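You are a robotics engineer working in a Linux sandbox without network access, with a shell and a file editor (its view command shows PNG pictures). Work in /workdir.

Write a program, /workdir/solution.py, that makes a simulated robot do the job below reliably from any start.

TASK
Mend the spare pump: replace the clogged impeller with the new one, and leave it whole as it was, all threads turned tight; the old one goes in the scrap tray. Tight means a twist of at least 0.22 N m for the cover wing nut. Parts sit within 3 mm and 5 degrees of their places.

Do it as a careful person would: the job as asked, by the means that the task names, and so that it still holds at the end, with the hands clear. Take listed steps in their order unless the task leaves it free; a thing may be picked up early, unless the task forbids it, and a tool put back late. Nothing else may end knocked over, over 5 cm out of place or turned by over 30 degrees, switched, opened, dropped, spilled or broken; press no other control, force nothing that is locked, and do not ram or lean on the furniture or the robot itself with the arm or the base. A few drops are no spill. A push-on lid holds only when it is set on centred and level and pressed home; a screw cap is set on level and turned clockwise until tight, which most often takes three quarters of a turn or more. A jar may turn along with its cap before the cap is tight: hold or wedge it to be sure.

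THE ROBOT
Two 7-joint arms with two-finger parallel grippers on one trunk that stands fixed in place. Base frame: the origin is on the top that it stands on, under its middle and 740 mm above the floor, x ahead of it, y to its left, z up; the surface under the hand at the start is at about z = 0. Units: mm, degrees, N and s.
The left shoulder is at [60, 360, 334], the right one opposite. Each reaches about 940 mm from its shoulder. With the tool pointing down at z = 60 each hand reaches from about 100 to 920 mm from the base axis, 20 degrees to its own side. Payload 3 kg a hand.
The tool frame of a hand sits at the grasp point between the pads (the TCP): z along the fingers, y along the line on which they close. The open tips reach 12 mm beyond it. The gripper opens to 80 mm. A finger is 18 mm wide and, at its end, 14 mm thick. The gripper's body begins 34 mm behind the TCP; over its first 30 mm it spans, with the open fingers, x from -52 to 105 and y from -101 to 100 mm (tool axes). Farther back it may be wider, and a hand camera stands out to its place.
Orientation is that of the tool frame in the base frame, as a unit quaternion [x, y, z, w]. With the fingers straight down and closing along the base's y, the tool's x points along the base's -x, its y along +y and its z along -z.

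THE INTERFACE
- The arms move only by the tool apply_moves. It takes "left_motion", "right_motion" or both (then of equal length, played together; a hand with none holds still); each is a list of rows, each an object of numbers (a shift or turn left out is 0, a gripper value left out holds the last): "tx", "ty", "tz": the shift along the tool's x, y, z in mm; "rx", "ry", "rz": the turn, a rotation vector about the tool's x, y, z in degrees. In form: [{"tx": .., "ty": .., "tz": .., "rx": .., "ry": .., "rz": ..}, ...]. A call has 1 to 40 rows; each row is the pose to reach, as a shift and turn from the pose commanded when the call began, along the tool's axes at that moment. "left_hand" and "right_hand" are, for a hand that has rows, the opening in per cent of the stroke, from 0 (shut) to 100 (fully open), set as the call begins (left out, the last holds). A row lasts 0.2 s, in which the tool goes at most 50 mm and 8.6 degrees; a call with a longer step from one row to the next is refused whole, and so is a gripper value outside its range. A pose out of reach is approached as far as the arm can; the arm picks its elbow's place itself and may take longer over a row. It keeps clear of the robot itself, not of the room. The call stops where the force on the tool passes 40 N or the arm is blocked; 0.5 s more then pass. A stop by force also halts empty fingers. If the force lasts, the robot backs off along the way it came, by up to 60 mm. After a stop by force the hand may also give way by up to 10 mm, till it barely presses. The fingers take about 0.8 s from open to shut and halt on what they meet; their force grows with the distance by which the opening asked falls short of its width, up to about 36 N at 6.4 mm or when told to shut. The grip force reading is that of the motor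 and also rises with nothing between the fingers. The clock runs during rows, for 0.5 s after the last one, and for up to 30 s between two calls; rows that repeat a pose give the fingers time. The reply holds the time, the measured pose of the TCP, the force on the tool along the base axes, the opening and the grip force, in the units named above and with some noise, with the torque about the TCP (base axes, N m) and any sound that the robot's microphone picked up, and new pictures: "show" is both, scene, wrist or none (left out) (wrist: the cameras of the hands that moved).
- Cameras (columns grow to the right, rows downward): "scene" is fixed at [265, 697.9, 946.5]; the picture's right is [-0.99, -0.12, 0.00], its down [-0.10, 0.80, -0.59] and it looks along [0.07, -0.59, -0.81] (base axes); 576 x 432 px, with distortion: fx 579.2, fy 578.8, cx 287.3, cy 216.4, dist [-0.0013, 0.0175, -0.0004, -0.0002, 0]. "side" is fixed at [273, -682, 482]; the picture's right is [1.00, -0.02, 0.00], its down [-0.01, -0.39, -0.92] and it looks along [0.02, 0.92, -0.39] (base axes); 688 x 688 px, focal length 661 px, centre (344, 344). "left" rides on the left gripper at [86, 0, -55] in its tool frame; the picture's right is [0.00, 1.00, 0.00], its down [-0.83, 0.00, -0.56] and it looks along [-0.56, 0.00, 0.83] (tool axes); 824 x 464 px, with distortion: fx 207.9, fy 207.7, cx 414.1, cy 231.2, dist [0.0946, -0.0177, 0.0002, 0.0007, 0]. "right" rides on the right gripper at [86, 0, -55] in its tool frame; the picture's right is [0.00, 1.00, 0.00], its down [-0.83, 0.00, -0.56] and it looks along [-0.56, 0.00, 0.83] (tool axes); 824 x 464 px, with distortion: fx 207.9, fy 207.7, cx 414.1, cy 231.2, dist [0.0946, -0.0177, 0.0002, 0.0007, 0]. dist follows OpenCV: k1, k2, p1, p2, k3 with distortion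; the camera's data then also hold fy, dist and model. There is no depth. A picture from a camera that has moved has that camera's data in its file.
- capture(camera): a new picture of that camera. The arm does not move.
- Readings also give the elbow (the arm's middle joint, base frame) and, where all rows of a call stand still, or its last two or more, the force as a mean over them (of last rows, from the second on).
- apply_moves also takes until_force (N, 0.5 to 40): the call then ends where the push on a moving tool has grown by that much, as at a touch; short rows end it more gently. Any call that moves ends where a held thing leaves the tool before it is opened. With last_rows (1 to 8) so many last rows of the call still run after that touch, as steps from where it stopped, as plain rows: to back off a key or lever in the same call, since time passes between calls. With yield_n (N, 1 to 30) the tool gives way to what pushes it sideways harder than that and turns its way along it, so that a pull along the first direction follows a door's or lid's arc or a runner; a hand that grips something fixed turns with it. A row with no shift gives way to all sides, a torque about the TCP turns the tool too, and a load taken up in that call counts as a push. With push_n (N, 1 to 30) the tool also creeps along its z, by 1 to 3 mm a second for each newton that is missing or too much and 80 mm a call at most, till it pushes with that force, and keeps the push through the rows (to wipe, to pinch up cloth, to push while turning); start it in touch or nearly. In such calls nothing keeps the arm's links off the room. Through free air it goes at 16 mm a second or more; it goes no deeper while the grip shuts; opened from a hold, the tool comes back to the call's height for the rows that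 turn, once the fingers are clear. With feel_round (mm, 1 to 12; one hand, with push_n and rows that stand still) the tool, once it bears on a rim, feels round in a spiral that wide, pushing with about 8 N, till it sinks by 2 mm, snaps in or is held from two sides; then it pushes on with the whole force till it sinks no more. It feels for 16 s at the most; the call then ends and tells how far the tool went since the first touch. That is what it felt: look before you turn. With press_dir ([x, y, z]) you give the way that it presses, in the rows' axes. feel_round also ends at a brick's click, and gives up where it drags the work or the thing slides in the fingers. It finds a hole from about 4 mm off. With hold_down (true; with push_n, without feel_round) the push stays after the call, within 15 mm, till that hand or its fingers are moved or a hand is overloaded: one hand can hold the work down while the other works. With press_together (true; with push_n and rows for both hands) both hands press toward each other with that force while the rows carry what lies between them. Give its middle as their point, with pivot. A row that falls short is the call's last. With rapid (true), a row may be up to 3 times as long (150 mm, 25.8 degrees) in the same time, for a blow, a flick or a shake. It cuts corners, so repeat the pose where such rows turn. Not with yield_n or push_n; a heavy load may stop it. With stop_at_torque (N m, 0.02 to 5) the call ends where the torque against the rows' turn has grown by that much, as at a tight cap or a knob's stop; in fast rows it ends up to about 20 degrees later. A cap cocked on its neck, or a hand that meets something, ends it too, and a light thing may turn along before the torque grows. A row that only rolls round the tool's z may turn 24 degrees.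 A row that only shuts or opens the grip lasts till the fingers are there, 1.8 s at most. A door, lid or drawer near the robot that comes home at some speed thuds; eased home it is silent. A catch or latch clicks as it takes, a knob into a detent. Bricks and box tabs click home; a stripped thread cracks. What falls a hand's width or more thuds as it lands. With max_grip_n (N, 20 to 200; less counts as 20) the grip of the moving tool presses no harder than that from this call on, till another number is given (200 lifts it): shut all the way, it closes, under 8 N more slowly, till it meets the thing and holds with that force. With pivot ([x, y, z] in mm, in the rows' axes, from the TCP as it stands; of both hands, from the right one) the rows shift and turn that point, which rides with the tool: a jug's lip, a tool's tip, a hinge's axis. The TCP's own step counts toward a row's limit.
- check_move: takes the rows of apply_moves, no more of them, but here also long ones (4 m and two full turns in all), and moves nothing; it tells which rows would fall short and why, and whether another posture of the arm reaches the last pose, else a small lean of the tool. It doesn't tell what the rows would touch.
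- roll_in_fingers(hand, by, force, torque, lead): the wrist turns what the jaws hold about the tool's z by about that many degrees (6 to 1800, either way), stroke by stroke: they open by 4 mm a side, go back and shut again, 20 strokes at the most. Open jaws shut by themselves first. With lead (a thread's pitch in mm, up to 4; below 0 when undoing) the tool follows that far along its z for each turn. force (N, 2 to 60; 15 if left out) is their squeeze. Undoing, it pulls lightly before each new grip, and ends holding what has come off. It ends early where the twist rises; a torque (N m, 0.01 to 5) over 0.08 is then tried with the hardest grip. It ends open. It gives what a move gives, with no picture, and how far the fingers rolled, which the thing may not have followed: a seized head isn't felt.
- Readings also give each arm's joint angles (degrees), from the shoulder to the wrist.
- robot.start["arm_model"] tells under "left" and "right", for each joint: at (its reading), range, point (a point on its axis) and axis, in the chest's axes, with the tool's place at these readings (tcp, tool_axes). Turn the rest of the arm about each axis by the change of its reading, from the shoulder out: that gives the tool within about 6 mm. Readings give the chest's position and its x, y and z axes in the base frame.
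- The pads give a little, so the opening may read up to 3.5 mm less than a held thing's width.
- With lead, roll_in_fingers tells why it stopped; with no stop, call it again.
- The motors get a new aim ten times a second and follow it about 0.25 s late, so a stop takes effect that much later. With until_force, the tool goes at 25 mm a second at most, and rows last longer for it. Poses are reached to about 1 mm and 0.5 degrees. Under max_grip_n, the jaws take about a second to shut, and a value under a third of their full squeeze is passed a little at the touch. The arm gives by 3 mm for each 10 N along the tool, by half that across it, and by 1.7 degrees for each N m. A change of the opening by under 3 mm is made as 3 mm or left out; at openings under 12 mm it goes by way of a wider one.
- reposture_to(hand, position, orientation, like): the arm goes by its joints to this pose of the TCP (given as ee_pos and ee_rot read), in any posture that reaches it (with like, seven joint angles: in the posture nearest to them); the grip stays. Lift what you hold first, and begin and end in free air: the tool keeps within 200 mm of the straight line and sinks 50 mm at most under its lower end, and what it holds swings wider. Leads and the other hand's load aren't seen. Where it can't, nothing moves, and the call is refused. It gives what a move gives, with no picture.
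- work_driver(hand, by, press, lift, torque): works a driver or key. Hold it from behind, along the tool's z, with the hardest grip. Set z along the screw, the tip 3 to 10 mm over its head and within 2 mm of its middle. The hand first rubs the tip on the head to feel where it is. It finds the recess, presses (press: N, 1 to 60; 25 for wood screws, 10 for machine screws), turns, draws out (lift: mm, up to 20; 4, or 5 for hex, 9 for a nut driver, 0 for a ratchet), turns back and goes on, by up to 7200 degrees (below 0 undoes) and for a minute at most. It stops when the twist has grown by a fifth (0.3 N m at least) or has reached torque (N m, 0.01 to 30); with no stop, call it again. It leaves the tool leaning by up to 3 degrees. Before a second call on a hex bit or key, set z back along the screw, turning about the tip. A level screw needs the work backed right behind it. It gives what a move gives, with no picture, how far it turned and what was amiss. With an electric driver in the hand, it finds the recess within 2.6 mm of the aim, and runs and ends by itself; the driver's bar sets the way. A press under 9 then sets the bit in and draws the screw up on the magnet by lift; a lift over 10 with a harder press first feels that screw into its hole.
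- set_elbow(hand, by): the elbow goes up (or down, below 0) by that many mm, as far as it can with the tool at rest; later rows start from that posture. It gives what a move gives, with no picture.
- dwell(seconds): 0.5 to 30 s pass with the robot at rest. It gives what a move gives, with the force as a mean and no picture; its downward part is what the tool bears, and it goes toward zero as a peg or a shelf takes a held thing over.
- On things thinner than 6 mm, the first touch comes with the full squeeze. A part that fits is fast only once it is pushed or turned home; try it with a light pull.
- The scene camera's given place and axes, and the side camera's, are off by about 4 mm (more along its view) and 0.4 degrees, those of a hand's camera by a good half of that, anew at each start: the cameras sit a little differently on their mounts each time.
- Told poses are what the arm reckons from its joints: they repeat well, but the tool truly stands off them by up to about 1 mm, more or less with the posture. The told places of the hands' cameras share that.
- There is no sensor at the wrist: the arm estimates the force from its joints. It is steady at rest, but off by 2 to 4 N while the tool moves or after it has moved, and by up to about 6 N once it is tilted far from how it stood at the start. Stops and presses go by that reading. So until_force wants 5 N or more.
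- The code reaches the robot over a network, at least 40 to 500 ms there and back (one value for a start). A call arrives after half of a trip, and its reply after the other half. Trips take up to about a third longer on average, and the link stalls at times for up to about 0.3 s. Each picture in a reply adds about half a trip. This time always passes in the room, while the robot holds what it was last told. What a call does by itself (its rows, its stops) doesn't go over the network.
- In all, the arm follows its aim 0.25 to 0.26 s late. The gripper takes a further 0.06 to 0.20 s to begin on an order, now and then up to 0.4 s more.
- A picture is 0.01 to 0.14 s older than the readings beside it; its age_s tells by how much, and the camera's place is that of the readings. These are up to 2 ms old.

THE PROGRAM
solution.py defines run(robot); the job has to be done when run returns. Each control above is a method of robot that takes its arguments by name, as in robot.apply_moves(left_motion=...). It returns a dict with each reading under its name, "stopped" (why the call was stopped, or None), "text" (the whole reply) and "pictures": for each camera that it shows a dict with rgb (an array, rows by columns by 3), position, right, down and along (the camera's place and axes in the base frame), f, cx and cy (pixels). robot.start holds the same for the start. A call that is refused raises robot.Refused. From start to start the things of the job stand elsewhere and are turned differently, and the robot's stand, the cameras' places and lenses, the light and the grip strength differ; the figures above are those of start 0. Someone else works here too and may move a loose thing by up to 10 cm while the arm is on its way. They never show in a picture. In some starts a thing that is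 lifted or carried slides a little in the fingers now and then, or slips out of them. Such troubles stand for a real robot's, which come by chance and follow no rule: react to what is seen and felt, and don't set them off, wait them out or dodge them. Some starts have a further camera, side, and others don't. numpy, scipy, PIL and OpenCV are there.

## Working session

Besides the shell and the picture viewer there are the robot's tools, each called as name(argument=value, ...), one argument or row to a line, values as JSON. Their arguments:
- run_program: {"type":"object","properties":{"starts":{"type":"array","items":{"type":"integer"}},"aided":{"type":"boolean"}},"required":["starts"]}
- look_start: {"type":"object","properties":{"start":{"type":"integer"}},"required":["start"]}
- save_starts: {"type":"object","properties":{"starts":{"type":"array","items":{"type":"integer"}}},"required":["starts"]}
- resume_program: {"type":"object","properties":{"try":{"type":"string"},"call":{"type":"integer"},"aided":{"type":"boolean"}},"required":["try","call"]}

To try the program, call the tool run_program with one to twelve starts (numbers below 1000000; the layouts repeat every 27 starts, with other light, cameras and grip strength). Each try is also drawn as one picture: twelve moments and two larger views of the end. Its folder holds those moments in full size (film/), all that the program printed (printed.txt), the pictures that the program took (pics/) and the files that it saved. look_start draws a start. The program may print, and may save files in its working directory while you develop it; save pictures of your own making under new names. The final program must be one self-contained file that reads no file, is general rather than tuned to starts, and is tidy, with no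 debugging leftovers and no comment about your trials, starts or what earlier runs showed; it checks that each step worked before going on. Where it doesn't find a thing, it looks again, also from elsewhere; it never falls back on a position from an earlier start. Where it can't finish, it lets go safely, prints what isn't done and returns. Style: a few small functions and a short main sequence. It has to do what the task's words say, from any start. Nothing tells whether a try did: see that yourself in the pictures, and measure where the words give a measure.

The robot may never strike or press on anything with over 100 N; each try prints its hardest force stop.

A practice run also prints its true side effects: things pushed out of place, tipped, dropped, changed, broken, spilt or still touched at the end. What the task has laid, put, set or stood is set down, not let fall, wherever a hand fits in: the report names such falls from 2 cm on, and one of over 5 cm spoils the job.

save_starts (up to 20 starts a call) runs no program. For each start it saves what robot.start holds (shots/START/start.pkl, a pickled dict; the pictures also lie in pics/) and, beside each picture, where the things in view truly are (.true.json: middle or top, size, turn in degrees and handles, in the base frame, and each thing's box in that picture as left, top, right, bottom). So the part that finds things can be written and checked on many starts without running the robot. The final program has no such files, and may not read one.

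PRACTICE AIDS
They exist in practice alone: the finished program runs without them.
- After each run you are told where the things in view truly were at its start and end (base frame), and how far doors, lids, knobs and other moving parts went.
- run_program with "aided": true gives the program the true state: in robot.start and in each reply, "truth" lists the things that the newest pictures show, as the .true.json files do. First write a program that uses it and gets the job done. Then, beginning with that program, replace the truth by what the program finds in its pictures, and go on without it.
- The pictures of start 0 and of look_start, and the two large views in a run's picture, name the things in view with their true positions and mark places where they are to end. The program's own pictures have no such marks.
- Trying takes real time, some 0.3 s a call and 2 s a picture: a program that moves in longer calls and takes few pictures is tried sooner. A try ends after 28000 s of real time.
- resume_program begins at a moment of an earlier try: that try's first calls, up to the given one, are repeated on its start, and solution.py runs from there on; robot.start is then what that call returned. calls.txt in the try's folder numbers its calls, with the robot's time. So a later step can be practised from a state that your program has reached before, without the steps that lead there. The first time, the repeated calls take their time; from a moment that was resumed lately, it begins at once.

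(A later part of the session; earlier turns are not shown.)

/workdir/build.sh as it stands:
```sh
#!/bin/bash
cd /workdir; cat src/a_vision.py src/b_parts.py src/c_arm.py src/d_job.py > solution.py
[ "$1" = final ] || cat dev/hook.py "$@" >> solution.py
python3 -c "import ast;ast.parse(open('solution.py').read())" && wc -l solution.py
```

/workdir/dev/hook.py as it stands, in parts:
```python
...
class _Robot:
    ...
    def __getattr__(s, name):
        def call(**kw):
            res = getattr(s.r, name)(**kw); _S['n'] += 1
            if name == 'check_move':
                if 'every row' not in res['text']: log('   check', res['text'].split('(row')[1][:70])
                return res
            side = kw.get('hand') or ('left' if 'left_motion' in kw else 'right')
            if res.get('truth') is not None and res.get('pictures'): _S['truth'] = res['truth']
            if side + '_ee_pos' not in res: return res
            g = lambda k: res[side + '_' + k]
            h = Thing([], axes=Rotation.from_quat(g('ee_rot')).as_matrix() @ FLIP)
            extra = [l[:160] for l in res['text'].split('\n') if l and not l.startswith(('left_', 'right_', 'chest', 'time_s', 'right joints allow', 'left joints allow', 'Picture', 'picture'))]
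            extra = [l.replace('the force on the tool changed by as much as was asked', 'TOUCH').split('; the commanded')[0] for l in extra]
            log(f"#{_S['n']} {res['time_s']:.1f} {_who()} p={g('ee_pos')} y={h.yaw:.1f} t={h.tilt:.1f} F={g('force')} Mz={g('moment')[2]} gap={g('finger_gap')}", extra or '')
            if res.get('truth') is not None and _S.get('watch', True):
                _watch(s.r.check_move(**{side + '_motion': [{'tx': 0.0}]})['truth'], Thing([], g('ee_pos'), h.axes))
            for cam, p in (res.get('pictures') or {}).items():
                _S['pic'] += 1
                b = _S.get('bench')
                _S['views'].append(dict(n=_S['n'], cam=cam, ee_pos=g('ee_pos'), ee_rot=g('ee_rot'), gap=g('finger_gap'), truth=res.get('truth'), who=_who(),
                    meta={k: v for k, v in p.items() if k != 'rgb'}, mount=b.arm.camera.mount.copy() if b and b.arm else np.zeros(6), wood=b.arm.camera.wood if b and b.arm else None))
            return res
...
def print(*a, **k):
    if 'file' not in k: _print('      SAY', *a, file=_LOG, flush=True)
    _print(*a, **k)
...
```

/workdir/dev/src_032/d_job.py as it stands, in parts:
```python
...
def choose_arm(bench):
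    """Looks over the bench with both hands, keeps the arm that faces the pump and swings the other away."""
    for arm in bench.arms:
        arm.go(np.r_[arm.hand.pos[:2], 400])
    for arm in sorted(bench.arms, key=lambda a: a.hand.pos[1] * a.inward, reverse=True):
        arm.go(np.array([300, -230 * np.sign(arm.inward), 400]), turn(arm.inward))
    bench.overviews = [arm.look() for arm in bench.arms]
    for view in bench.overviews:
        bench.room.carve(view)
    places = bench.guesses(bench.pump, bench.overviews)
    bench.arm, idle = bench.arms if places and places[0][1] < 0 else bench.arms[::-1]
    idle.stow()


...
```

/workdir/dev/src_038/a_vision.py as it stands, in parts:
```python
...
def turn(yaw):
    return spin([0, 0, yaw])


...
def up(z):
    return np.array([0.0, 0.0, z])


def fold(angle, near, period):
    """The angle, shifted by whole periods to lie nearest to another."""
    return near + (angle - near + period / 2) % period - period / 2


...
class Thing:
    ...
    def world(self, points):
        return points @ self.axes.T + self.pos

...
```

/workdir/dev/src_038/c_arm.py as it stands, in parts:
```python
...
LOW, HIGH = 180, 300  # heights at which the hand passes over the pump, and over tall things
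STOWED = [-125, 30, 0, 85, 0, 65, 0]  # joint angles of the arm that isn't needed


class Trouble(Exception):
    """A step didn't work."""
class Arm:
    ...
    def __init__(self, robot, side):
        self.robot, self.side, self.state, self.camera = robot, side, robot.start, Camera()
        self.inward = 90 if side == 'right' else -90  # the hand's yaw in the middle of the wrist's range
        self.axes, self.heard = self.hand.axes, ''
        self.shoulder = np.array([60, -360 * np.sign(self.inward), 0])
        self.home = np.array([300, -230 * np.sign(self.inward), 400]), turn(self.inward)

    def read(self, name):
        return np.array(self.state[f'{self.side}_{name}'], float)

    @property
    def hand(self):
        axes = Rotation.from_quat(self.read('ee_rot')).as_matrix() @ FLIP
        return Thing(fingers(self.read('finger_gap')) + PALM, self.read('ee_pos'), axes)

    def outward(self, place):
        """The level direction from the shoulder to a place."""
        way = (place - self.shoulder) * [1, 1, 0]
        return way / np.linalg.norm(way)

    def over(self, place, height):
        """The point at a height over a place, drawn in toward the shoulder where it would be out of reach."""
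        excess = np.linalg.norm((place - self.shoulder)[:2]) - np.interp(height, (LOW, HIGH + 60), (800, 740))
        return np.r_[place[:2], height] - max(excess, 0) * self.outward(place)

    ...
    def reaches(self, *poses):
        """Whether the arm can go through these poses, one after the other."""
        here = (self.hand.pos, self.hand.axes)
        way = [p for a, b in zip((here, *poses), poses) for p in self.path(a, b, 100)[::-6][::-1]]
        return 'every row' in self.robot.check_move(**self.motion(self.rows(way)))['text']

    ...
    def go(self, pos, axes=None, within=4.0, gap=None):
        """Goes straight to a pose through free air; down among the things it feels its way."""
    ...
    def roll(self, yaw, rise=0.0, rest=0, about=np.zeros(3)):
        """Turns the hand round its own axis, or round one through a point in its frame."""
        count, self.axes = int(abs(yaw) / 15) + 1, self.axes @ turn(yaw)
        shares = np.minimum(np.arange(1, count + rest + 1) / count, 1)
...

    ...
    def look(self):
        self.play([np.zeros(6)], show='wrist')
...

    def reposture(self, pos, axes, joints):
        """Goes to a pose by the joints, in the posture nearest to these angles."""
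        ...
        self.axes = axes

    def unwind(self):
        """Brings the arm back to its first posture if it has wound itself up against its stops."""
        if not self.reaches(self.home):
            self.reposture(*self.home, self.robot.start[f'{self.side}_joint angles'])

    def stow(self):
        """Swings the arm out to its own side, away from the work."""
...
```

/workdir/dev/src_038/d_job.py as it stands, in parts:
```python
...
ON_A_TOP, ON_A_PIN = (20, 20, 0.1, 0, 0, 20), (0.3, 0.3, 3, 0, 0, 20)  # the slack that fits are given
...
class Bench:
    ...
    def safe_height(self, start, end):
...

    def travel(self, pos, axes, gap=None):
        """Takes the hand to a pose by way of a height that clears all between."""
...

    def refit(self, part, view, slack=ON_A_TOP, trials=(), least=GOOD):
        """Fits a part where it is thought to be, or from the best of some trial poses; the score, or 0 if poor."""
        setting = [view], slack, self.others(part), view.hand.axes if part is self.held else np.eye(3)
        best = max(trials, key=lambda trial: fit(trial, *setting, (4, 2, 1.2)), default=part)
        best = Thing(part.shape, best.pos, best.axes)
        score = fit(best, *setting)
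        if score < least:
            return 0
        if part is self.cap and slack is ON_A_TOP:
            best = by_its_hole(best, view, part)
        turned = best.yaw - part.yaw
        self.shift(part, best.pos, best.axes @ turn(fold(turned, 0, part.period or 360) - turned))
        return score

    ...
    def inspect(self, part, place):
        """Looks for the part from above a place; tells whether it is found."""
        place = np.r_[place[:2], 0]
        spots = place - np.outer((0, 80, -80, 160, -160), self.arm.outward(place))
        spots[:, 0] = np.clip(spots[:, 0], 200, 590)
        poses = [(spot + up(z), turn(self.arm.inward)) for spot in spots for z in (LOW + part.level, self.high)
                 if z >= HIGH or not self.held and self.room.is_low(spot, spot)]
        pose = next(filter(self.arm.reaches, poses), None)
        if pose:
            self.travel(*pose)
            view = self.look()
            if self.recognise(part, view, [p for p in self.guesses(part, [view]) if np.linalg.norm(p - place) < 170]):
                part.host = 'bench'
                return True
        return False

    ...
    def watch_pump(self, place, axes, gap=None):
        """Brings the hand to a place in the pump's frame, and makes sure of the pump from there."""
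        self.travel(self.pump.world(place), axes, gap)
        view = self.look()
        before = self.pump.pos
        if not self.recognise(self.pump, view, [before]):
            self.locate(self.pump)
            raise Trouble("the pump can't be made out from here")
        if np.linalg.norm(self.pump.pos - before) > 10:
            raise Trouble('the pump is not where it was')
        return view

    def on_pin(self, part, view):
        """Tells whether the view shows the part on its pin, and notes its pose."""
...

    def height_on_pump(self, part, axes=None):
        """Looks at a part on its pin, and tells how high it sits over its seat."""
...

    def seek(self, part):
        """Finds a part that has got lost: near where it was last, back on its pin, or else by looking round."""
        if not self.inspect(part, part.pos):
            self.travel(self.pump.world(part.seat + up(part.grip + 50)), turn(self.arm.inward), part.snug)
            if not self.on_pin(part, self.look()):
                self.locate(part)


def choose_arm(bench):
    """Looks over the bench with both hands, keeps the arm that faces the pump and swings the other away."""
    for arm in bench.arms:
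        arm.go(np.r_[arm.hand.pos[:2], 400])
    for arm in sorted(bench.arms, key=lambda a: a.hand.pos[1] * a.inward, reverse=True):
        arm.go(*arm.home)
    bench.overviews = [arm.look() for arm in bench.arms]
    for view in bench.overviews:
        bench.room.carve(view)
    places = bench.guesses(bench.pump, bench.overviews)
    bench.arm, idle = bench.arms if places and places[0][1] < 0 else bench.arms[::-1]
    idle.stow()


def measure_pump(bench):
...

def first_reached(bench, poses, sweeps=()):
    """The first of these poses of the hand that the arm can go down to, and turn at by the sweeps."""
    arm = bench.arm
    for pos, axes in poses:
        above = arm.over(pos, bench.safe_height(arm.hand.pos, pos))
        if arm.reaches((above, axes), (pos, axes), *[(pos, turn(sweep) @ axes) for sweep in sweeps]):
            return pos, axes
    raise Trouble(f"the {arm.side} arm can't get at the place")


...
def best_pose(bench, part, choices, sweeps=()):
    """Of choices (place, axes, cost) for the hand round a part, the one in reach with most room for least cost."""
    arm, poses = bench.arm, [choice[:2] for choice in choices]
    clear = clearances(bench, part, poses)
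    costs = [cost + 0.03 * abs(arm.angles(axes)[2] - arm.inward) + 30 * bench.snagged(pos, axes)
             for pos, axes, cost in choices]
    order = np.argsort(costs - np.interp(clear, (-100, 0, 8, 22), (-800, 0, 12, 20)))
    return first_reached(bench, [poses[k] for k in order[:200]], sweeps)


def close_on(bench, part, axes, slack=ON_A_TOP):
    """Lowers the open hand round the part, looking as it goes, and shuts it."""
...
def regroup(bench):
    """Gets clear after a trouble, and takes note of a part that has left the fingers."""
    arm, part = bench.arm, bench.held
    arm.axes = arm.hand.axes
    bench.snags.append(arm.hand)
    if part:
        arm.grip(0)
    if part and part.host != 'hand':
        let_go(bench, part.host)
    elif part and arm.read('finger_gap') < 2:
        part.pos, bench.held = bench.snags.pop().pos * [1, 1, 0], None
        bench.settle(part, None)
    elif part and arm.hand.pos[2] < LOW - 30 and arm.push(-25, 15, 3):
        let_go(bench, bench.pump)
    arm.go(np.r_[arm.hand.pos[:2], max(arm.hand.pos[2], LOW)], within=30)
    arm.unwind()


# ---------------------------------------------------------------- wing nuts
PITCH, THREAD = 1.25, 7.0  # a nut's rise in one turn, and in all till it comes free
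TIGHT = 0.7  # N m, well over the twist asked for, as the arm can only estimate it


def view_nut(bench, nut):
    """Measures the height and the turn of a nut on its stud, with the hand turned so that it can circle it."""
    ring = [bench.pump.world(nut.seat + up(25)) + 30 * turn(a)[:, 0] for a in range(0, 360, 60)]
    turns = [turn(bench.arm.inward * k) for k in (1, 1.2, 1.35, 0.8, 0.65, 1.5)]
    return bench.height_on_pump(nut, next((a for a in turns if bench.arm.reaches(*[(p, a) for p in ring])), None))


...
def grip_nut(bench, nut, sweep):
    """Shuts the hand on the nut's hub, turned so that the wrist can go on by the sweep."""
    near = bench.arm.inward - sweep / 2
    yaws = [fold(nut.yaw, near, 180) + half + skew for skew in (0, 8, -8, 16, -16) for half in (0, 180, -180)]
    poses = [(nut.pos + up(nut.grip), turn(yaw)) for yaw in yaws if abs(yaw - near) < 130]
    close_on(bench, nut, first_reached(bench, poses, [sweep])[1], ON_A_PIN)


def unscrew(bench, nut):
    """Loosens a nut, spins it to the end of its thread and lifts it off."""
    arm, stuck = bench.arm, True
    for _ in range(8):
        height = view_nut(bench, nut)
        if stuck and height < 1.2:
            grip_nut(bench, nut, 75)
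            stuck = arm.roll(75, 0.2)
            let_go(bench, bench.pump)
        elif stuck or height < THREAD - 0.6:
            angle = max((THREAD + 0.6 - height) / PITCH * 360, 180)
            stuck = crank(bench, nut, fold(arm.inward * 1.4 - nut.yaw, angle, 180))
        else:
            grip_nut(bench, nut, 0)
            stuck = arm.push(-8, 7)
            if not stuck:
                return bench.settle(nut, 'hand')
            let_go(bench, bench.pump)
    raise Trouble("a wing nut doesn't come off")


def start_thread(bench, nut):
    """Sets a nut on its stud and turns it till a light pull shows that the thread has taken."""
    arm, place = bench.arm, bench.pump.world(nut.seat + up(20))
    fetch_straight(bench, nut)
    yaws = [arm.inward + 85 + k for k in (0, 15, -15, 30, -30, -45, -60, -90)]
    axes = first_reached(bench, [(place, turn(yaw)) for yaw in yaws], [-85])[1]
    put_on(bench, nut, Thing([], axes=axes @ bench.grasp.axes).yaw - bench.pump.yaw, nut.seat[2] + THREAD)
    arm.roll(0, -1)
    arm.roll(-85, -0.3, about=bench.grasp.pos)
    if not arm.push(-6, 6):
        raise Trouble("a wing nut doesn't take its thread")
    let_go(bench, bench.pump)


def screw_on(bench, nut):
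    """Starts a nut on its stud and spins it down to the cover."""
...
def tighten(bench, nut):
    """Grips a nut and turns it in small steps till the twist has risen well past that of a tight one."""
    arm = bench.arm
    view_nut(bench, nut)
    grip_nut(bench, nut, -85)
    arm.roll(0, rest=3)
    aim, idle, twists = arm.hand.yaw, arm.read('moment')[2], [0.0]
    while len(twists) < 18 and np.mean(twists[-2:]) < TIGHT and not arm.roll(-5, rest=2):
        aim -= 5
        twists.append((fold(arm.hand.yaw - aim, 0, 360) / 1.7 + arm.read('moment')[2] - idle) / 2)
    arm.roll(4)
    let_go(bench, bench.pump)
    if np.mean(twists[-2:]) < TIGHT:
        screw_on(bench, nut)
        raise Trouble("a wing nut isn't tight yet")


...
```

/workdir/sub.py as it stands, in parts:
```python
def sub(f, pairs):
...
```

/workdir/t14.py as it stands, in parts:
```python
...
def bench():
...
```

```bash
cd /workdir && python3 - <<'E'
from sub import sub
sub('src/c_arm.py', [
("""STOWED = [-125, 30, 0, 85, 0, 65, 0]  # joint angles of the arm that isn't needed
""", """PLAIN = [50, 6, 0, 102, 0, 72, -40]  # joint angles of the working arm at home, over the bench
STOWED = [-125, 30, 0, 85, 0, 65, 0]  # joint angles of the arm that isn't needed
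"""),
("""        self.home = np.array([300, -230 * np.sign(self.inward), 400]), turn(self.inward)
""", """        self.home = np.array([440, 90 * np.sign(self.inward), 400]), turn(self.inward)
"""),
("""    def outward(self, place):""", """    @property
    def wound(self):
        \"\"\"Whether the upper arm has swivelled far, which costs reach and shifts the hand off its told pose.\"\"\"
        return abs(self.read('joint angles')[2]) > 35

    def outward(self, place):"""),
("""        \"\"\"Brings the arm back to its first posture if it has wound itself up against its stops.\"\"\"
        if not self.reaches(self.home):
            self.reposture(*self.home, self.robot.start[f'{self.side}_joint angles'])
""", """        \"\"\"Rises to its home, and takes up its plain posture there.\"\"\"
        self.go(self.over(self.hand.pos, 400), within=300)
        if self.reaches(self.home):
            self.go(*self.home)
        self.reposture(*self.home, PLAIN)
""")])
sub('src/d_job.py', [
("""    def refit(self, part, view, slack""", """    def look_from(self, pos, axes, gap=None):
        \"\"\"Takes a picture from a pose of the hand, with the arm in its plain posture.\"\"\"
        self.travel(pos, axes, gap)
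        if self.arm.wound:
            self.arm.unwind()
            self.travel(pos, axes, gap)
        return self.look()

    def refit(self, part, view, slack"""),
("""            self.travel(*pose)
            view = self.look()
""", """            view = self.look_from(*pose)
"""),
("""        self.travel(self.pump.world(place), axes, gap)
        view = self.look()
        before""", """        view = self.look_from(self.pump.world(place), axes, gap)
        before"""),
("""            self.travel(self.pump.world(part.seat + up(part.grip + 50)), turn(self.arm.inward), part.snug)
            if not self.on_pin(part, self.look()):
""", """            view = self.look_from(self.pump.world(part.seat + up(part.grip + 50)), turn(self.arm.inward), part.snug)
            if not self.on_pin(part, view):
"""),
("""        arm.go(*arm.home)
    bench.overviews""", """        arm.go(np.array([300, -230 * np.sign(arm.inward), 400]), turn(arm.inward))
    bench.overviews"""),
("""    idle.stow()
""", """    idle.stow()
    bench.arm.unwind()
"""),
("""    arm.go(np.r_[arm.hand.pos[:2], max(arm.hand.pos[2], LOW)], within=30)
    arm.unwind()
""", """    arm.go(np.r_[arm.hand.pos[:2], max(arm.hand.pos[2], LOW)], within=30)
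    if arm.wound or not arm.reaches(arm.home):
        arm.unwind()
"""),
("""def first_reached(bench, poses, sweeps=()):
    \"\"\"The first of these poses of the hand that the arm can go down to, and turn at by the sweeps.\"\"\"
    arm = bench.arm
    for pos, axes in poses:
        above = arm.over(pos, bench.safe_height(arm.hand.pos, pos))
        if arm.reaches((above, axes), (pos, axes), *[(pos, turn(sweep) @ axes) for sweep in sweeps]):
            return pos, axes
""", """def first_reached(bench, plans):
    \"\"\"The first plan (place, axes, sweeps) whose pose the hand can go down to, and turn at by each sweep.\"\"\"
    arm = bench.arm
    for pos, axes, *sweeps in plans:
        above = arm.over(pos, bench.safe_height(arm.hand.pos, pos))
        if arm.reaches((above, axes), (pos, axes), *[(pos, turn(sweep) @ axes) for sweep in sweeps]):
            return pos, axes, *sweeps
"""),
("""    return first_reached(bench, [poses[k] for k in order[:200]], sweeps)""",
 """    return first_reached(bench, [(*poses[k], *sweeps) for k in order[:200]])[:2]"""),
("""    ring = [bench.pump.world(nut.seat + up(25)) + 30 * turn(a)[:, 0] for a in range(0, 360, 60)]
    turns = [turn(bench.arm.inward * k) for k in (1, 1.2, 1.35, 0.8, 0.65, 1.5)]
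    return bench.height_on_pump(nut, next((a for a in turns if bench.arm.reaches(*[(p, a) for p in ring])), None))
""", """    ring = [bench.pump.world(nut.seat + up(z)) + 34 * turn(a)[:, 0] for z in (58, 24) for a in range(0, 360, 45)]
    for axes in (turn(bench.arm.inward * k) for k in (1, 1.2, 1.5, 1.7, 0.8, 0.6)):
        if bench.arm.reaches(*[(place, axes) for place in ring]):
            return bench.height_on_pump(nut, axes)
    raise Trouble('the hand has no room to circle a wing nut')
"""),
("""    \"\"\"Shuts the hand on the nut's hub, turned so that the wrist can go on by the sweep.\"\"\"
    near = bench.arm.inward - sweep / 2
    yaws = [fold(nut.yaw, near, 180) + half + skew for skew in (0, 8, -8, 16, -16) for half in (0, 180, -180)]
    poses = [(nut.pos + up(nut.grip), turn(yaw)) for yaw in yaws if abs(yaw - near) < 130]
    close_on(bench, nut, first_reached(bench, poses, [sweep])[1], ON_A_PIN)
""", """    \"\"\"Shuts the hand on the nut's hub so that the wrist can go on by the sweep, or much of it; tells how far.\"\"\"
    near = bench.arm.inward - sweep / 2
    yaws = [fold(nut.yaw, near, 180) + half + skew for skew in (0, 8, -8, 16, -16, 24, -24) for half in (0, 180, -180)]
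    _, axes, sweep = first_reached(bench, [(nut.pos + up(nut.grip), turn(yaw), share * sweep)
                                           for share in (1, 0.75, 0.5) for yaw in yaws if abs(yaw - near) < 130])
    close_on(bench, nut, axes, ON_A_PIN)
    return sweep
"""),
("""            grip_nut(bench, nut, 75)
            stuck = arm.roll(75, 0.2)
""", """            stuck = arm.roll(grip_nut(bench, nut, 75), 0.2)
"""),
("""    axes = first_reached(bench, [(place, turn(yaw)) for yaw in yaws], [-85])[1]""",
 """    axes = first_reached(bench, [(place, turn(yaw), -85) for yaw in yaws])[1]"""),
("""    grip_nut(bench, nut, -85)
    arm.roll(0, rest=3)""", """    steps = grip_nut(bench, nut, -85) / -5
    arm.roll(0, rest=3)"""),
("""    while len(twists) < 18 and""", """    while len(twists) <= steps and"""),
])
sub('dev/hook.py', [("gap={g('finger_gap')}\", extra or '')", "gap={g('finger_gap')} q3={g('joint angles')[2]:.0f}\", extra or '')")])
E
awk 'length>120' src/*.py; ./build.sh
```

```text
1336 solution.py
```

run_program(
  starts=[221,223,7,34,214,218],
  aided=true,
)

```text
start 221: the program ran to its end; ended at 1013 s after 993 calls; force stops 0; side effects: none; picture: runs/043_start221/film.png
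truly, at the start (base frame, mm): new impeller middle [239.0, 53.0, 15.0], turned 13.0 degrees; pump cover middle [295.0, 200.0, 106.0], turned -90.0 degrees; shaft cap middle [295.0, 200.0, 105.0], turned -90.0 degrees; cover wing nut middle [295.0, 268.0, 105.0], turned -90.0 degrees; cover wing nut middle [295.0, 132.0, 105.0], turned -90.0 degrees; scrap top [409.0, -72.0, 4.0], turned -106.0 degrees; pump leaflet middle [532.0, 278.0, 133.0], turned -94.0 degrees; scrap tray middle [409.0, -72.0, 14.0], turned -106.0 degrees
truly, at the end (base frame, mm): new impeller middle [294.0, 199.0, 81.0], turned 29.0 degrees; pump cover middle [293.0, 198.0, 106.0], turned -90.0 degrees; shaft cap middle [294.0, 199.0, 105.0], turned -59.0 degrees; cover wing nut middle [294.0, 267.0, 105.0], turned 124.0 degrees; cover wing nut middle [294.0, 131.0, 105.0], turned -44.0 degrees; scrap top [409.0, -72.0, 4.0], turned -106.0 degrees; spare pump body middle [308.0, 199.0, 53.0], turned -90.0 degrees; pump leaflet middle [532.0, 278.0, 133.0], turned -94.0 degrees; scrap tray middle [409.0, -72.0, 14.0], turned -106.0 degrees; penlight middle [240.0, -160.0, 11.0], turned 1.0 degrees; grease tub middle [80.0, -120.0, 35.0], turned -86.0 degrees
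Trouble: the shaft cap is not where it was
Trouble: a part slipped out of the fingers

start 223: the program ran to its end; ended at 987 s after 1052 calls; force stops 0; side effects: none; picture: runs/043_start223/film.png
truly, at the start (base frame, mm): new impeller middle [119.0, -11.0, 15.0], turned -34.0 degrees; pump cover middle [195.0, 200.0, 106.0], turned -90.0 degrees; shaft cap middle [195.0, 200.0, 105.0], turned -90.0 degrees; cover wing nut middle [195.0, 268.0, 105.0], turned -90.0 degrees; cover wing nut middle [195.0, 132.0, 105.0], turned -90.0 degrees; clogged impeller middle [195.0, 200.0, 81.0], turned -90.0 degrees; scrap top [272.0, 9.0, 4.0], turned -96.0 degrees; pump leaflet middle [557.0, 267.0, 133.0], turned -79.0 degrees
truly, at the end (base frame, mm): new impeller middle [196.0, 200.0, 81.0], turned -150.0 degrees; pump cover middle [195.0, 200.0, 106.0], turned -90.0 degrees; shaft cap middle [195.0, 200.0, 105.0], turned -71.0 degrees; cover wing nut middle [195.0, 268.0, 105.0], turned 146.0 degrees; cover wing nut middle [195.0, 132.0, 105.0], turned -49.0 degrees; clogged impeller middle [273.0, 11.0, 19.0], turned -90.0 degrees; scrap top [272.0, 10.0, 4.0], turned -96.0 degrees; spare pump body middle [209.0, 200.0, 53.0], turned -90.0 degrees; scrap tray middle [272.0, 10.0, 14.0], turned -96.0 degrees; penlight middle [140.0, -160.0, 11.0], turned 1.0 degrees; grease tub middle [-20.0, -120.0, 35.0], turned -86.0 degrees; pump leaflet middle [557.0, 267.0, 133.0], turned -79.0 degrees
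Trouble: the new impeller is not where it was
Trouble: a wing nut isn't tight yet

start 7: the program ran to its end; ended at 1262 s after 1752 calls; force stops 0; side effects: none; picture: runs/043_start7/film.png
truly, at the start (base frame, mm): new impeller middle [119.0, -11.0, 15.0], turned -34.0 degrees; pump cover middle [195.0, 200.0, 106.0], turned -90.0 degrees; cover wing nut middle [195.0, 268.0, 105.0], turned -90.0 degrees; cover wing nut middle [195.0, 132.0, 105.0], turned -90.0 degrees; scrap top [272.0, 9.0, 4.0], turned -96.0 degrees; pump leaflet middle [557.0, 267.0, 133.0], turned -79.0 degrees
truly, at the end (base frame, mm): new impeller middle [193.0, 203.0, 81.0], turned -156.0 degrees; pump cover middle [193.0, 203.0, 106.0], turned -93.0 degrees; shaft cap middle [194.0, 202.0, 105.0], turned -90.0 degrees; cover wing nut middle [197.0, 270.0, 105.0], turned 143.0 degrees; cover wing nut middle [191.0, 135.0, 105.0], turned -11.0 degrees; clogged impeller middle [272.0, 10.0, 19.0], turned -90.0 degrees; scrap top [272.0, 10.0, 4.0], turned -96.0 degrees; spare pump body middle [207.0, 202.0, 53.0], turned -93.0 degrees; scrap tray middle [272.0, 10.0, 14.0], turned -96.0 degrees; pump leaflet middle [557.0, 267.0, 133.0], turned -79.0 degrees
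Trouble: a wing nut isn't tight yet
Trouble: a wing nut isn't tight yet
Trouble: a wing nut isn't tight yet
Trouble: a wing nut isn't tight yet
Trouble: a wing nut isn't tight yet
Trouble: a wing nut isn't tight yet
Trouble: a wing nut isn't tight yet
Trouble: a wing nut isn't tight yet
Not done: tighten wing nut
Not done: tighten wing nut

start 34: the program ran to its end; ended at 1062 s after 1113 calls; force stops 0; side effects: none; picture: runs/043_start34/film.png
truly, at the start (base frame, mm): new impeller middle [119.0, -11.0, 15.0], turned -34.0 degrees; pump cover middle [195.0, 200.0, 106.0], turned -90.0 degrees; shaft cap middle [195.0, 200.0, 105.0], turned -90.0 degrees; cover wing nut middle [195.0, 268.0, 105.0], turned -90.0 degrees; cover wing nut middle [195.0, 132.0, 105.0], turned -90.0 degrees; scrap top [272.0, 10.0, 4.0], turned -96.0 degrees; pump leaflet middle [557.0, 267.0, 133.0], turned -79.0 degrees
truly, at the end (base frame, mm): new impeller middle [195.0, 200.0, 81.0], turned -90.0 degrees; pump cover middle [194.0, 200.0, 106.0], turned -90.0 degrees; shaft cap middle [195.0, 200.0, 105.0], turned -96.0 degrees; cover wing nut middle [195.0, 268.0, 105.0], turned -36.0 degrees; cover wing nut middle [194.0, 132.0, 105.0], turned -49.0 degrees; clogged impeller middle [273.0, 10.0, 19.0], turned -90.0 degrees; scrap top [272.0, 10.0, 4.0], turned -96.0 degrees; spare pump body middle [208.0, 200.0, 53.0], turned -90.0 degrees; scrap tray middle [272.0, 10.0, 14.0], turned -96.0 degrees; penlight middle [140.0, -160.0, 11.0], turned 1.0 degrees; grease tub middle [-20.0, -120.0, 35.0], turned -86.0 degrees; pump leaflet middle [557.0, 267.0, 133.0], turned -79.0 degrees
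Trouble: a wing nut isn't tight yet

start 214: the program ran to its end; ended at 1041 s after 952 calls; force stops 0; side effects: none; picture: runs/043_start214/film.png
truly, at the start (base frame, mm): new impeller middle [239.0, -28.0, 15.0], turned -1.0 degrees; pump cover middle [295.0, -200.0, 106.0], turned -90.0 degrees; shaft cap middle [295.0, -200.0, 105.0], turned -90.0 degrees; cover wing nut middle [295.0, -132.0, 105.0], turned -90.0 degrees; cover wing nut middle [295.0, -268.0, 105.0], turned -90.0 degrees; scrap top [484.0, -371.0, 4.0], turned -88.0 degrees; pump leaflet middle [670.0, -173.0, 133.0], turned -88.0 degrees; spare pump body middle [309.0, -200.0, 53.0], turned -90.0 degrees; scrap tray middle [484.0, -371.0, 14.0], turned -88.0 degrees; penlight middle [240.0, -560.0, 11.0], turned 1.0 degrees
truly, at the end (base frame, mm): new impeller middle [295.0, -200.0, 81.0], turned -30.0 degrees; pump cover middle [295.0, -200.0, 106.0], turned -89.0 degrees; cover wing nut middle [295.0, -132.0, 105.0], turned 138.0 degrees; cover wing nut middle [295.0, -268.0, 105.0], turned 131.0 degrees; clogged impeller middle [468.0, -349.0, 19.0], turned -15.0 degrees; scrap top [484.0, -371.0, 4.0], turned -88.0 degrees; spare pump body middle [308.0, -200.0, 53.0], turned -90.0 degrees; scrap tray middle [484.0, -371.0, 14.0], turned -88.0 degrees; penlight middle [240.0, -560.0, 11.0], turned 1.0 degrees; grease tub middle [80.0, -520.0, 35.0], turned -86.0 degrees; pump leaflet middle [670.0, -173.0, 133.0], turned -88.0 degrees

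start 218: the program ran to its end; ended at 942 s after 937 calls; force stops 0; side effects: none; picture: runs/043_start218/film.png
truly, at the start (base frame, mm): new impeller middle [139.0, -84.0, 15.0], turned -174.0 degrees; pump cover middle [195.0, 150.0, 106.0], turned -90.0 degrees; shaft cap middle [195.0, 150.0, 105.0], turned -90.0 degrees; cover wing nut middle [195.0, 218.0, 105.0], turned -90.0 degrees; cover wing nut middle [195.0, 82.0, 105.0], turned -90.0 degrees; scrap top [260.0, -103.0, 4.0], turned -92.0 degrees; pump leaflet middle [522.0, 96.0, 133.0], turned -98.0 degrees
truly, at the end (base frame, mm): new impeller middle [195.0, 150.0, 81.0], turned -90.0 degrees; pump cover middle [195.0, 150.0, 106.0], turned -90.0 degrees; shaft cap middle [195.0, 150.0, 105.0], turned -88.0 degrees; cover wing nut middle [195.0, 218.0, 105.0], turned 130.0 degrees; cover wing nut middle [195.0, 82.0, 105.0], turned -42.0 degrees; clogged impeller middle [260.0, -102.0, 19.0], turned -120.0 degrees; scrap top [260.0, -103.0, 4.0], turned -92.0 degrees; spare pump body middle [209.0, 150.0, 53.0], turned -90.0 degrees; scrap tray middle [260.0, -103.0, 14.0], turned -92.0 degrees; pump leaflet middle [522.0, 96.0, 133.0], turned -98.0 degrees; penlight middle [140.0, -210.0, 11.0], turned 1.0 degrees; grease tub middle [-20.0, -170.0, 35.0], turned -86.0 degrees
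```

```bash
cd /workdir && grep -E "clogged|SAY" runs/043_start221/log.txt | sed -E 's/ +/ /g' | cut -c1-150 | tail -9; echo; grep -E "tighten|SAY|FIT wing" runs/043_start7/log.txt | sed -n '/tighten/,$p' | sed -E "s/ t=0\.[0-9]//; s/, /,/g; s/ +/ /g; s/p=\[[^]]*\]//; s/ err.*//" | cut -c1-110 | head -50
```

```text
 FIT clogged impeller q=0.85 n=14 at [294.2 199. 66.4] yaw=-8.0 tilt=0.0 err=[ 0.2 -0. 0.4] eyaw=0 tilt=0
 FIT clogged impeller q=0.79 n=0 at [294.3 198.9 66.3] yaw=-7.9 tilt=0.0 err=[ 0.3 -0.1 0.3] eyaw=0 tilt=0
 FIT clogged impeller q=0.84 n=0 at [294.3 199. 66.3] yaw=-7.9 tilt=0.0 err=[ 0.3 -0. 0.3] eyaw=0 tilt=0
 POSE clogged impeller clear=16 yaw=90 tilt=0 at [409.9 -70.5 33. ]
 FIT clogged impeller q=0.78 n=0 at [409.4 -71.9 48.7] yaw=-8.1 tilt=0.5 err=[0.4 0.1 0.7] eyaw=0 tilt=1
 FIT clogged impeller q=0.77 POOR n=126 at [409.4 -71.9 48.7] yaw=-8.1 tilt=0.5 err=[0.4 0.1 0.7] eyaw=0 tilt=1
 FIT clogged impeller q=0.85 n=0 at [410.1 -69.9 4. ] yaw=-8.1 tilt=0.0 err=[1.1 0.1 0. ] eyaw=0 tilt=0
 SAY Trouble: the shaft cap is not where it was
 SAY Trouble: a part slipped out of the fingers

#494 831.3 tighten>roll  y=-177.1 F=[-0.5,3.2,-0.4] Mz=0.19 gap=16.0 q3=26 
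#495 832.5 tighten>roll  y=178.2 F=[-0.8,4.1,-0.2] Mz=0.17 gap=16.0 q3=25 
#496 833.7 tighten>roll  y=173.1 F=[-3.4,2.7,-1.2] Mz=0.11 gap=15.8 q3=24 
#497 834.9 tighten>roll  y=167.7 F=[0.3,1.7,0.7] Mz=0.01 gap=15.4 q3=22 
#498 836.1 tighten>roll  y=162.9 F=[0.3,2.5,-1.9] Mz=0.1 gap=15.2 q3=21 
#499 837.3 tighten>roll  y=158.3 F=[0.1,2.7,-0.8] Mz=0.26 gap=15.2 q3=20 
#500 838.5 tighten>roll  y=153.3 F=[0.6,1.7,-1.7] Mz=0.46 gap=15.2 q3=20 
#501 839.7 tighten>roll  y=148.4 F=[0.7,-1.7,-0.2] Mz=0.59 gap=15.2 q3=19 
#502 840.9 tighten>roll  y=143.4 F=[2.9,1.7,-1.1] Mz=0.49 gap=15.6 q3=18 
#503 842.1 tighten>roll  y=138.7 F=[3.1,1.0,-0.1] Mz=0.59 gap=15.6 q3=17 
#504 843.3 tighten>roll  y=133.7 F=[1.1,2.6,0.1] Mz=0.7 gap=15.8 q3=16 
#505 844.5 tighten>roll  y=128.7 F=[2.5,2.9,0.4] Mz=0.46 gap=16.0 q3=15 
#506 845.7 tighten>roll  y=123.9 F=[1.7,2.1,-0.8] Mz=0.63 gap=16.0 q3=15 
#507 846.5 tighten>roll  y=126.8 F=[1.9,-1.9,-0.2] Mz=0.12 gap=15.6 q3=15 
#508 847.5 tighten>let_go>grip  y=126.8 F=[1.2,-1.9,-0.2] Mz=0.12 gap=27.6 q3=15 
#509 848.4 tighten>let_go>go  y=127.3 F=[0.8,0.1,-1.0] Mz=0.01 gap=27.6 q3=17 
 FIT wing nut q=0.81 n=40 at [195. 267.6 93.3] yaw=157.8 tilt=0.0
 FIT wing nut q=0.79 n=40 at [195.2 267.7 93.4] yaw=157.8 tilt=0.0
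#522 859.0 tighten>screw_on>crank  y=134.8 F=[0.8,-0.9,0.4] Mz=0.13 gap=0.0 q3=18 ['stopped in row 3 (right ha
 FIT wing nut q=0.82 n=40 at [195.9 268.9 93.5] yaw=156.6 tilt=0.0
 SAY Trouble: a wing nut isn't tight yet
 FIT wing nut q=0.75 n=40 at [195.9 268.8 93.3] yaw=156.3 tilt=0.0
 FIT wing nut q=0.80 n=0 at [195.8 268.6 93.3] yaw=156.8 tilt=0.0
 FIT wing nut q=0.82 n=0 at [195.8 268.6 93.7] yaw=156.4 tilt=0.0
#559 886.9 tighten>roll  y=172.4 F=[-0.7,-0.6,-0.5] Mz=0.22 gap=15.4 q3=24 
#560 888.0 tighten>roll  y=168.0 F=[0.7,1.2,-1.7] Mz=0.31 gap=15.6 q3=24 
#561 889.3 tighten>roll  y=162.9 F=[-0.5,-1.0,1.0] Mz=0.41 gap=16.0 q3=23 
#562 890.5 tighten>roll  y=157.5 F=[0.9,-1.7,-1.4] Mz=0.31 gap=16.0 q3=22 
#563 891.7 tighten>roll  y=152.5 F=[-0.4,0.1,-0.1] Mz=0.11 gap=16.0 q3=20 
#564 892.9 tighten>roll  y=147.4 F=[0.0,1.1,-0.4] Mz=0.02 gap=15.8 q3=19 
#565 894.1 tighten>roll  y=142.3 F=[1.0,-3.5,0.7] Mz=0.04 gap=15.6 q3=18 
#566 895.3 tighten>roll  y=137.3 F=[-0.5,-0.9,0.4] Mz=0.01 gap=15.2 q3=17 
#567 896.5 tighten>roll  y=132.7 F=[0.6,-1.6,0.8] Mz=0.02 gap=15.2 q3=16 
#568 897.7 tighten>roll  y=127.9 F=[2.1,1.1,0.2] Mz=0.32 gap=15.2 q3=16 
#569 898.9 tighten>roll  y=123.2 F=[-0.5,-1.4,-0.9] Mz=0.57 gap=15.8 q3=15 
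#570 900.1 tighten>roll  y=118.5 F=[2.2,-3.1,1.4] Mz=0.75 gap=16.0 q3=14 
#571 901.3 tighten>roll  y=113.7 F=[-1.3,-3.7,1.7] Mz=0.95 gap=16.0 q3=13 
#572 902.1 tighten>roll  y=116.1 F=[-0.3,-0.6,-0.3] Mz=0.02 gap=15.6 q3=14 
#573 903.0 tighten>let_go>grip  y=116.1 F=[-0.3,-0.5,-0.5] Mz=-0.02 gap=27.6 q3=14 
#574 904.0 tighten>let_go>go  y=116.7 F=[1.1,-1.0,-0.2] Mz=-0.05 gap=27.6 q3=15 
 FIT wing nut q=0.75 n=40 at [195.6 268.9 93.3] yaw=148.0 tilt=0.0
 FIT wing nut q=0.70 n=40 at [195.8 268.9 93.3] yaw=149.4 tilt=0.0
#587 915.0 tighten>screw_on>crank  y=133.9 F=[-1.7,-8.2,-0.3] Mz=0.02 gap=0.0 q3=18 ['stopped in row 3 (right 
 FIT wing nut q=0.75 n=40 at [195.8 268.9 93.1] yaw=148.9 tilt=0.0
 SAY Trouble: a wing nut isn't tight yet
 FIT wing nut q=0.68 n=40 at [195.7 269.1 93.4] yaw=148.5 tilt=0.0
 FIT wing nut q=0.83 n=0 at [195.7 268.6 93.1] yaw=148.4 tilt=0.0
 FIT wing nut q=0.81 n=0 at [195.6 268.5 93.3] yaw=148.5 tilt=0.0
#624 938.1 tighten>roll  y=172.5 F=[0.8,1.5,-0.8] Mz=-0.05 gap=15.2 q3=23 
#625 939.3 tighten>roll  y=167.8 F=[2.9,-0.8,-0.1] Mz=0.21 gap=15.2 q3=22 
```

```bash
cd /workdir && python3 - <<'E'
from sub import sub
sub('src/d_job.py', [
("""    \"\"\"Shuts the hand on the nut's hub so that the wrist can go on by the sweep, or much of it; tells how far.\"\"\"
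    near = bench.arm.inward - sweep / 2
    yaws = [fold(nut.yaw, near, 180) + half + skew for skew in (0, 8, -8, 16, -16, 24, -24) for half in (0, 180, -180)]
    _, axes, sweep = first_reached(bench, [(nut.pos + up(nut.grip), turn(yaw), share * sweep)
                                           for share in (1, 0.75, 0.5) for yaw in yaws if abs(yaw - near) < 130])
""", """    \"\"\"Shuts the hand on the nut's hub with room to turn past its wings by the sweep, or less; tells how far.\"\"\"
    near = bench.arm.inward - sweep / 2
    yaws = fold(nut.yaw, near, 180) + np.array([0, 180, -180])
    _, axes, sweep = first_reached(bench, [
        (nut.pos + up(nut.grip), turn(yaw + skew), share * sweep - skew) for share in (1, 0.88, 0.76, 0.64, 0.52, 0.4)
        for skew in (0, 8, -8, 16, -16, 24, -24) for yaw in yaws if abs(yaw + skew - near) < 130])
"""),
("""    if np.mean(twists[-2:]) < TIGHT:
        screw_on(bench, nut)
        raise Trouble("a wing nut isn't tight yet")
""", """    if np.mean(twists[-2:]) < SNUG:
        screw_on(bench, nut)
        raise Trouble("a wing nut isn't tight yet")
"""),
("""TIGHT = 0.7  # N m, well over the twist asked for, as the arm can only estimate it
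""", """TIGHT, SNUG = 0.7, 0.5  # N m: the twist aimed at and the least that will do, with a margin as it is only estimated
"""),
])
E
awk 'length>120' src/*.py; grep -c "reposture" runs/043_start*/log.txt; grep -E "clogged" runs/043_start221/log.txt | grep MOVED; python3 - <<'E'
import cv2
im=cv2.imread('/workdir/runs/043_start221/film.png'); print(im.shape); h=im.shape[0]; cv2.imwrite('/workdir/v/a.png',im[int(h*0.58):])
E
```

```text
runs/043_start214/log.txt:3
runs/043_start218/log.txt:4
runs/043_start221/log.txt:3
runs/043_start223/log.txt:4
runs/043_start34/log.txt:4
runs/043_start7/log.txt:4
(1000, 1280, 3)
```

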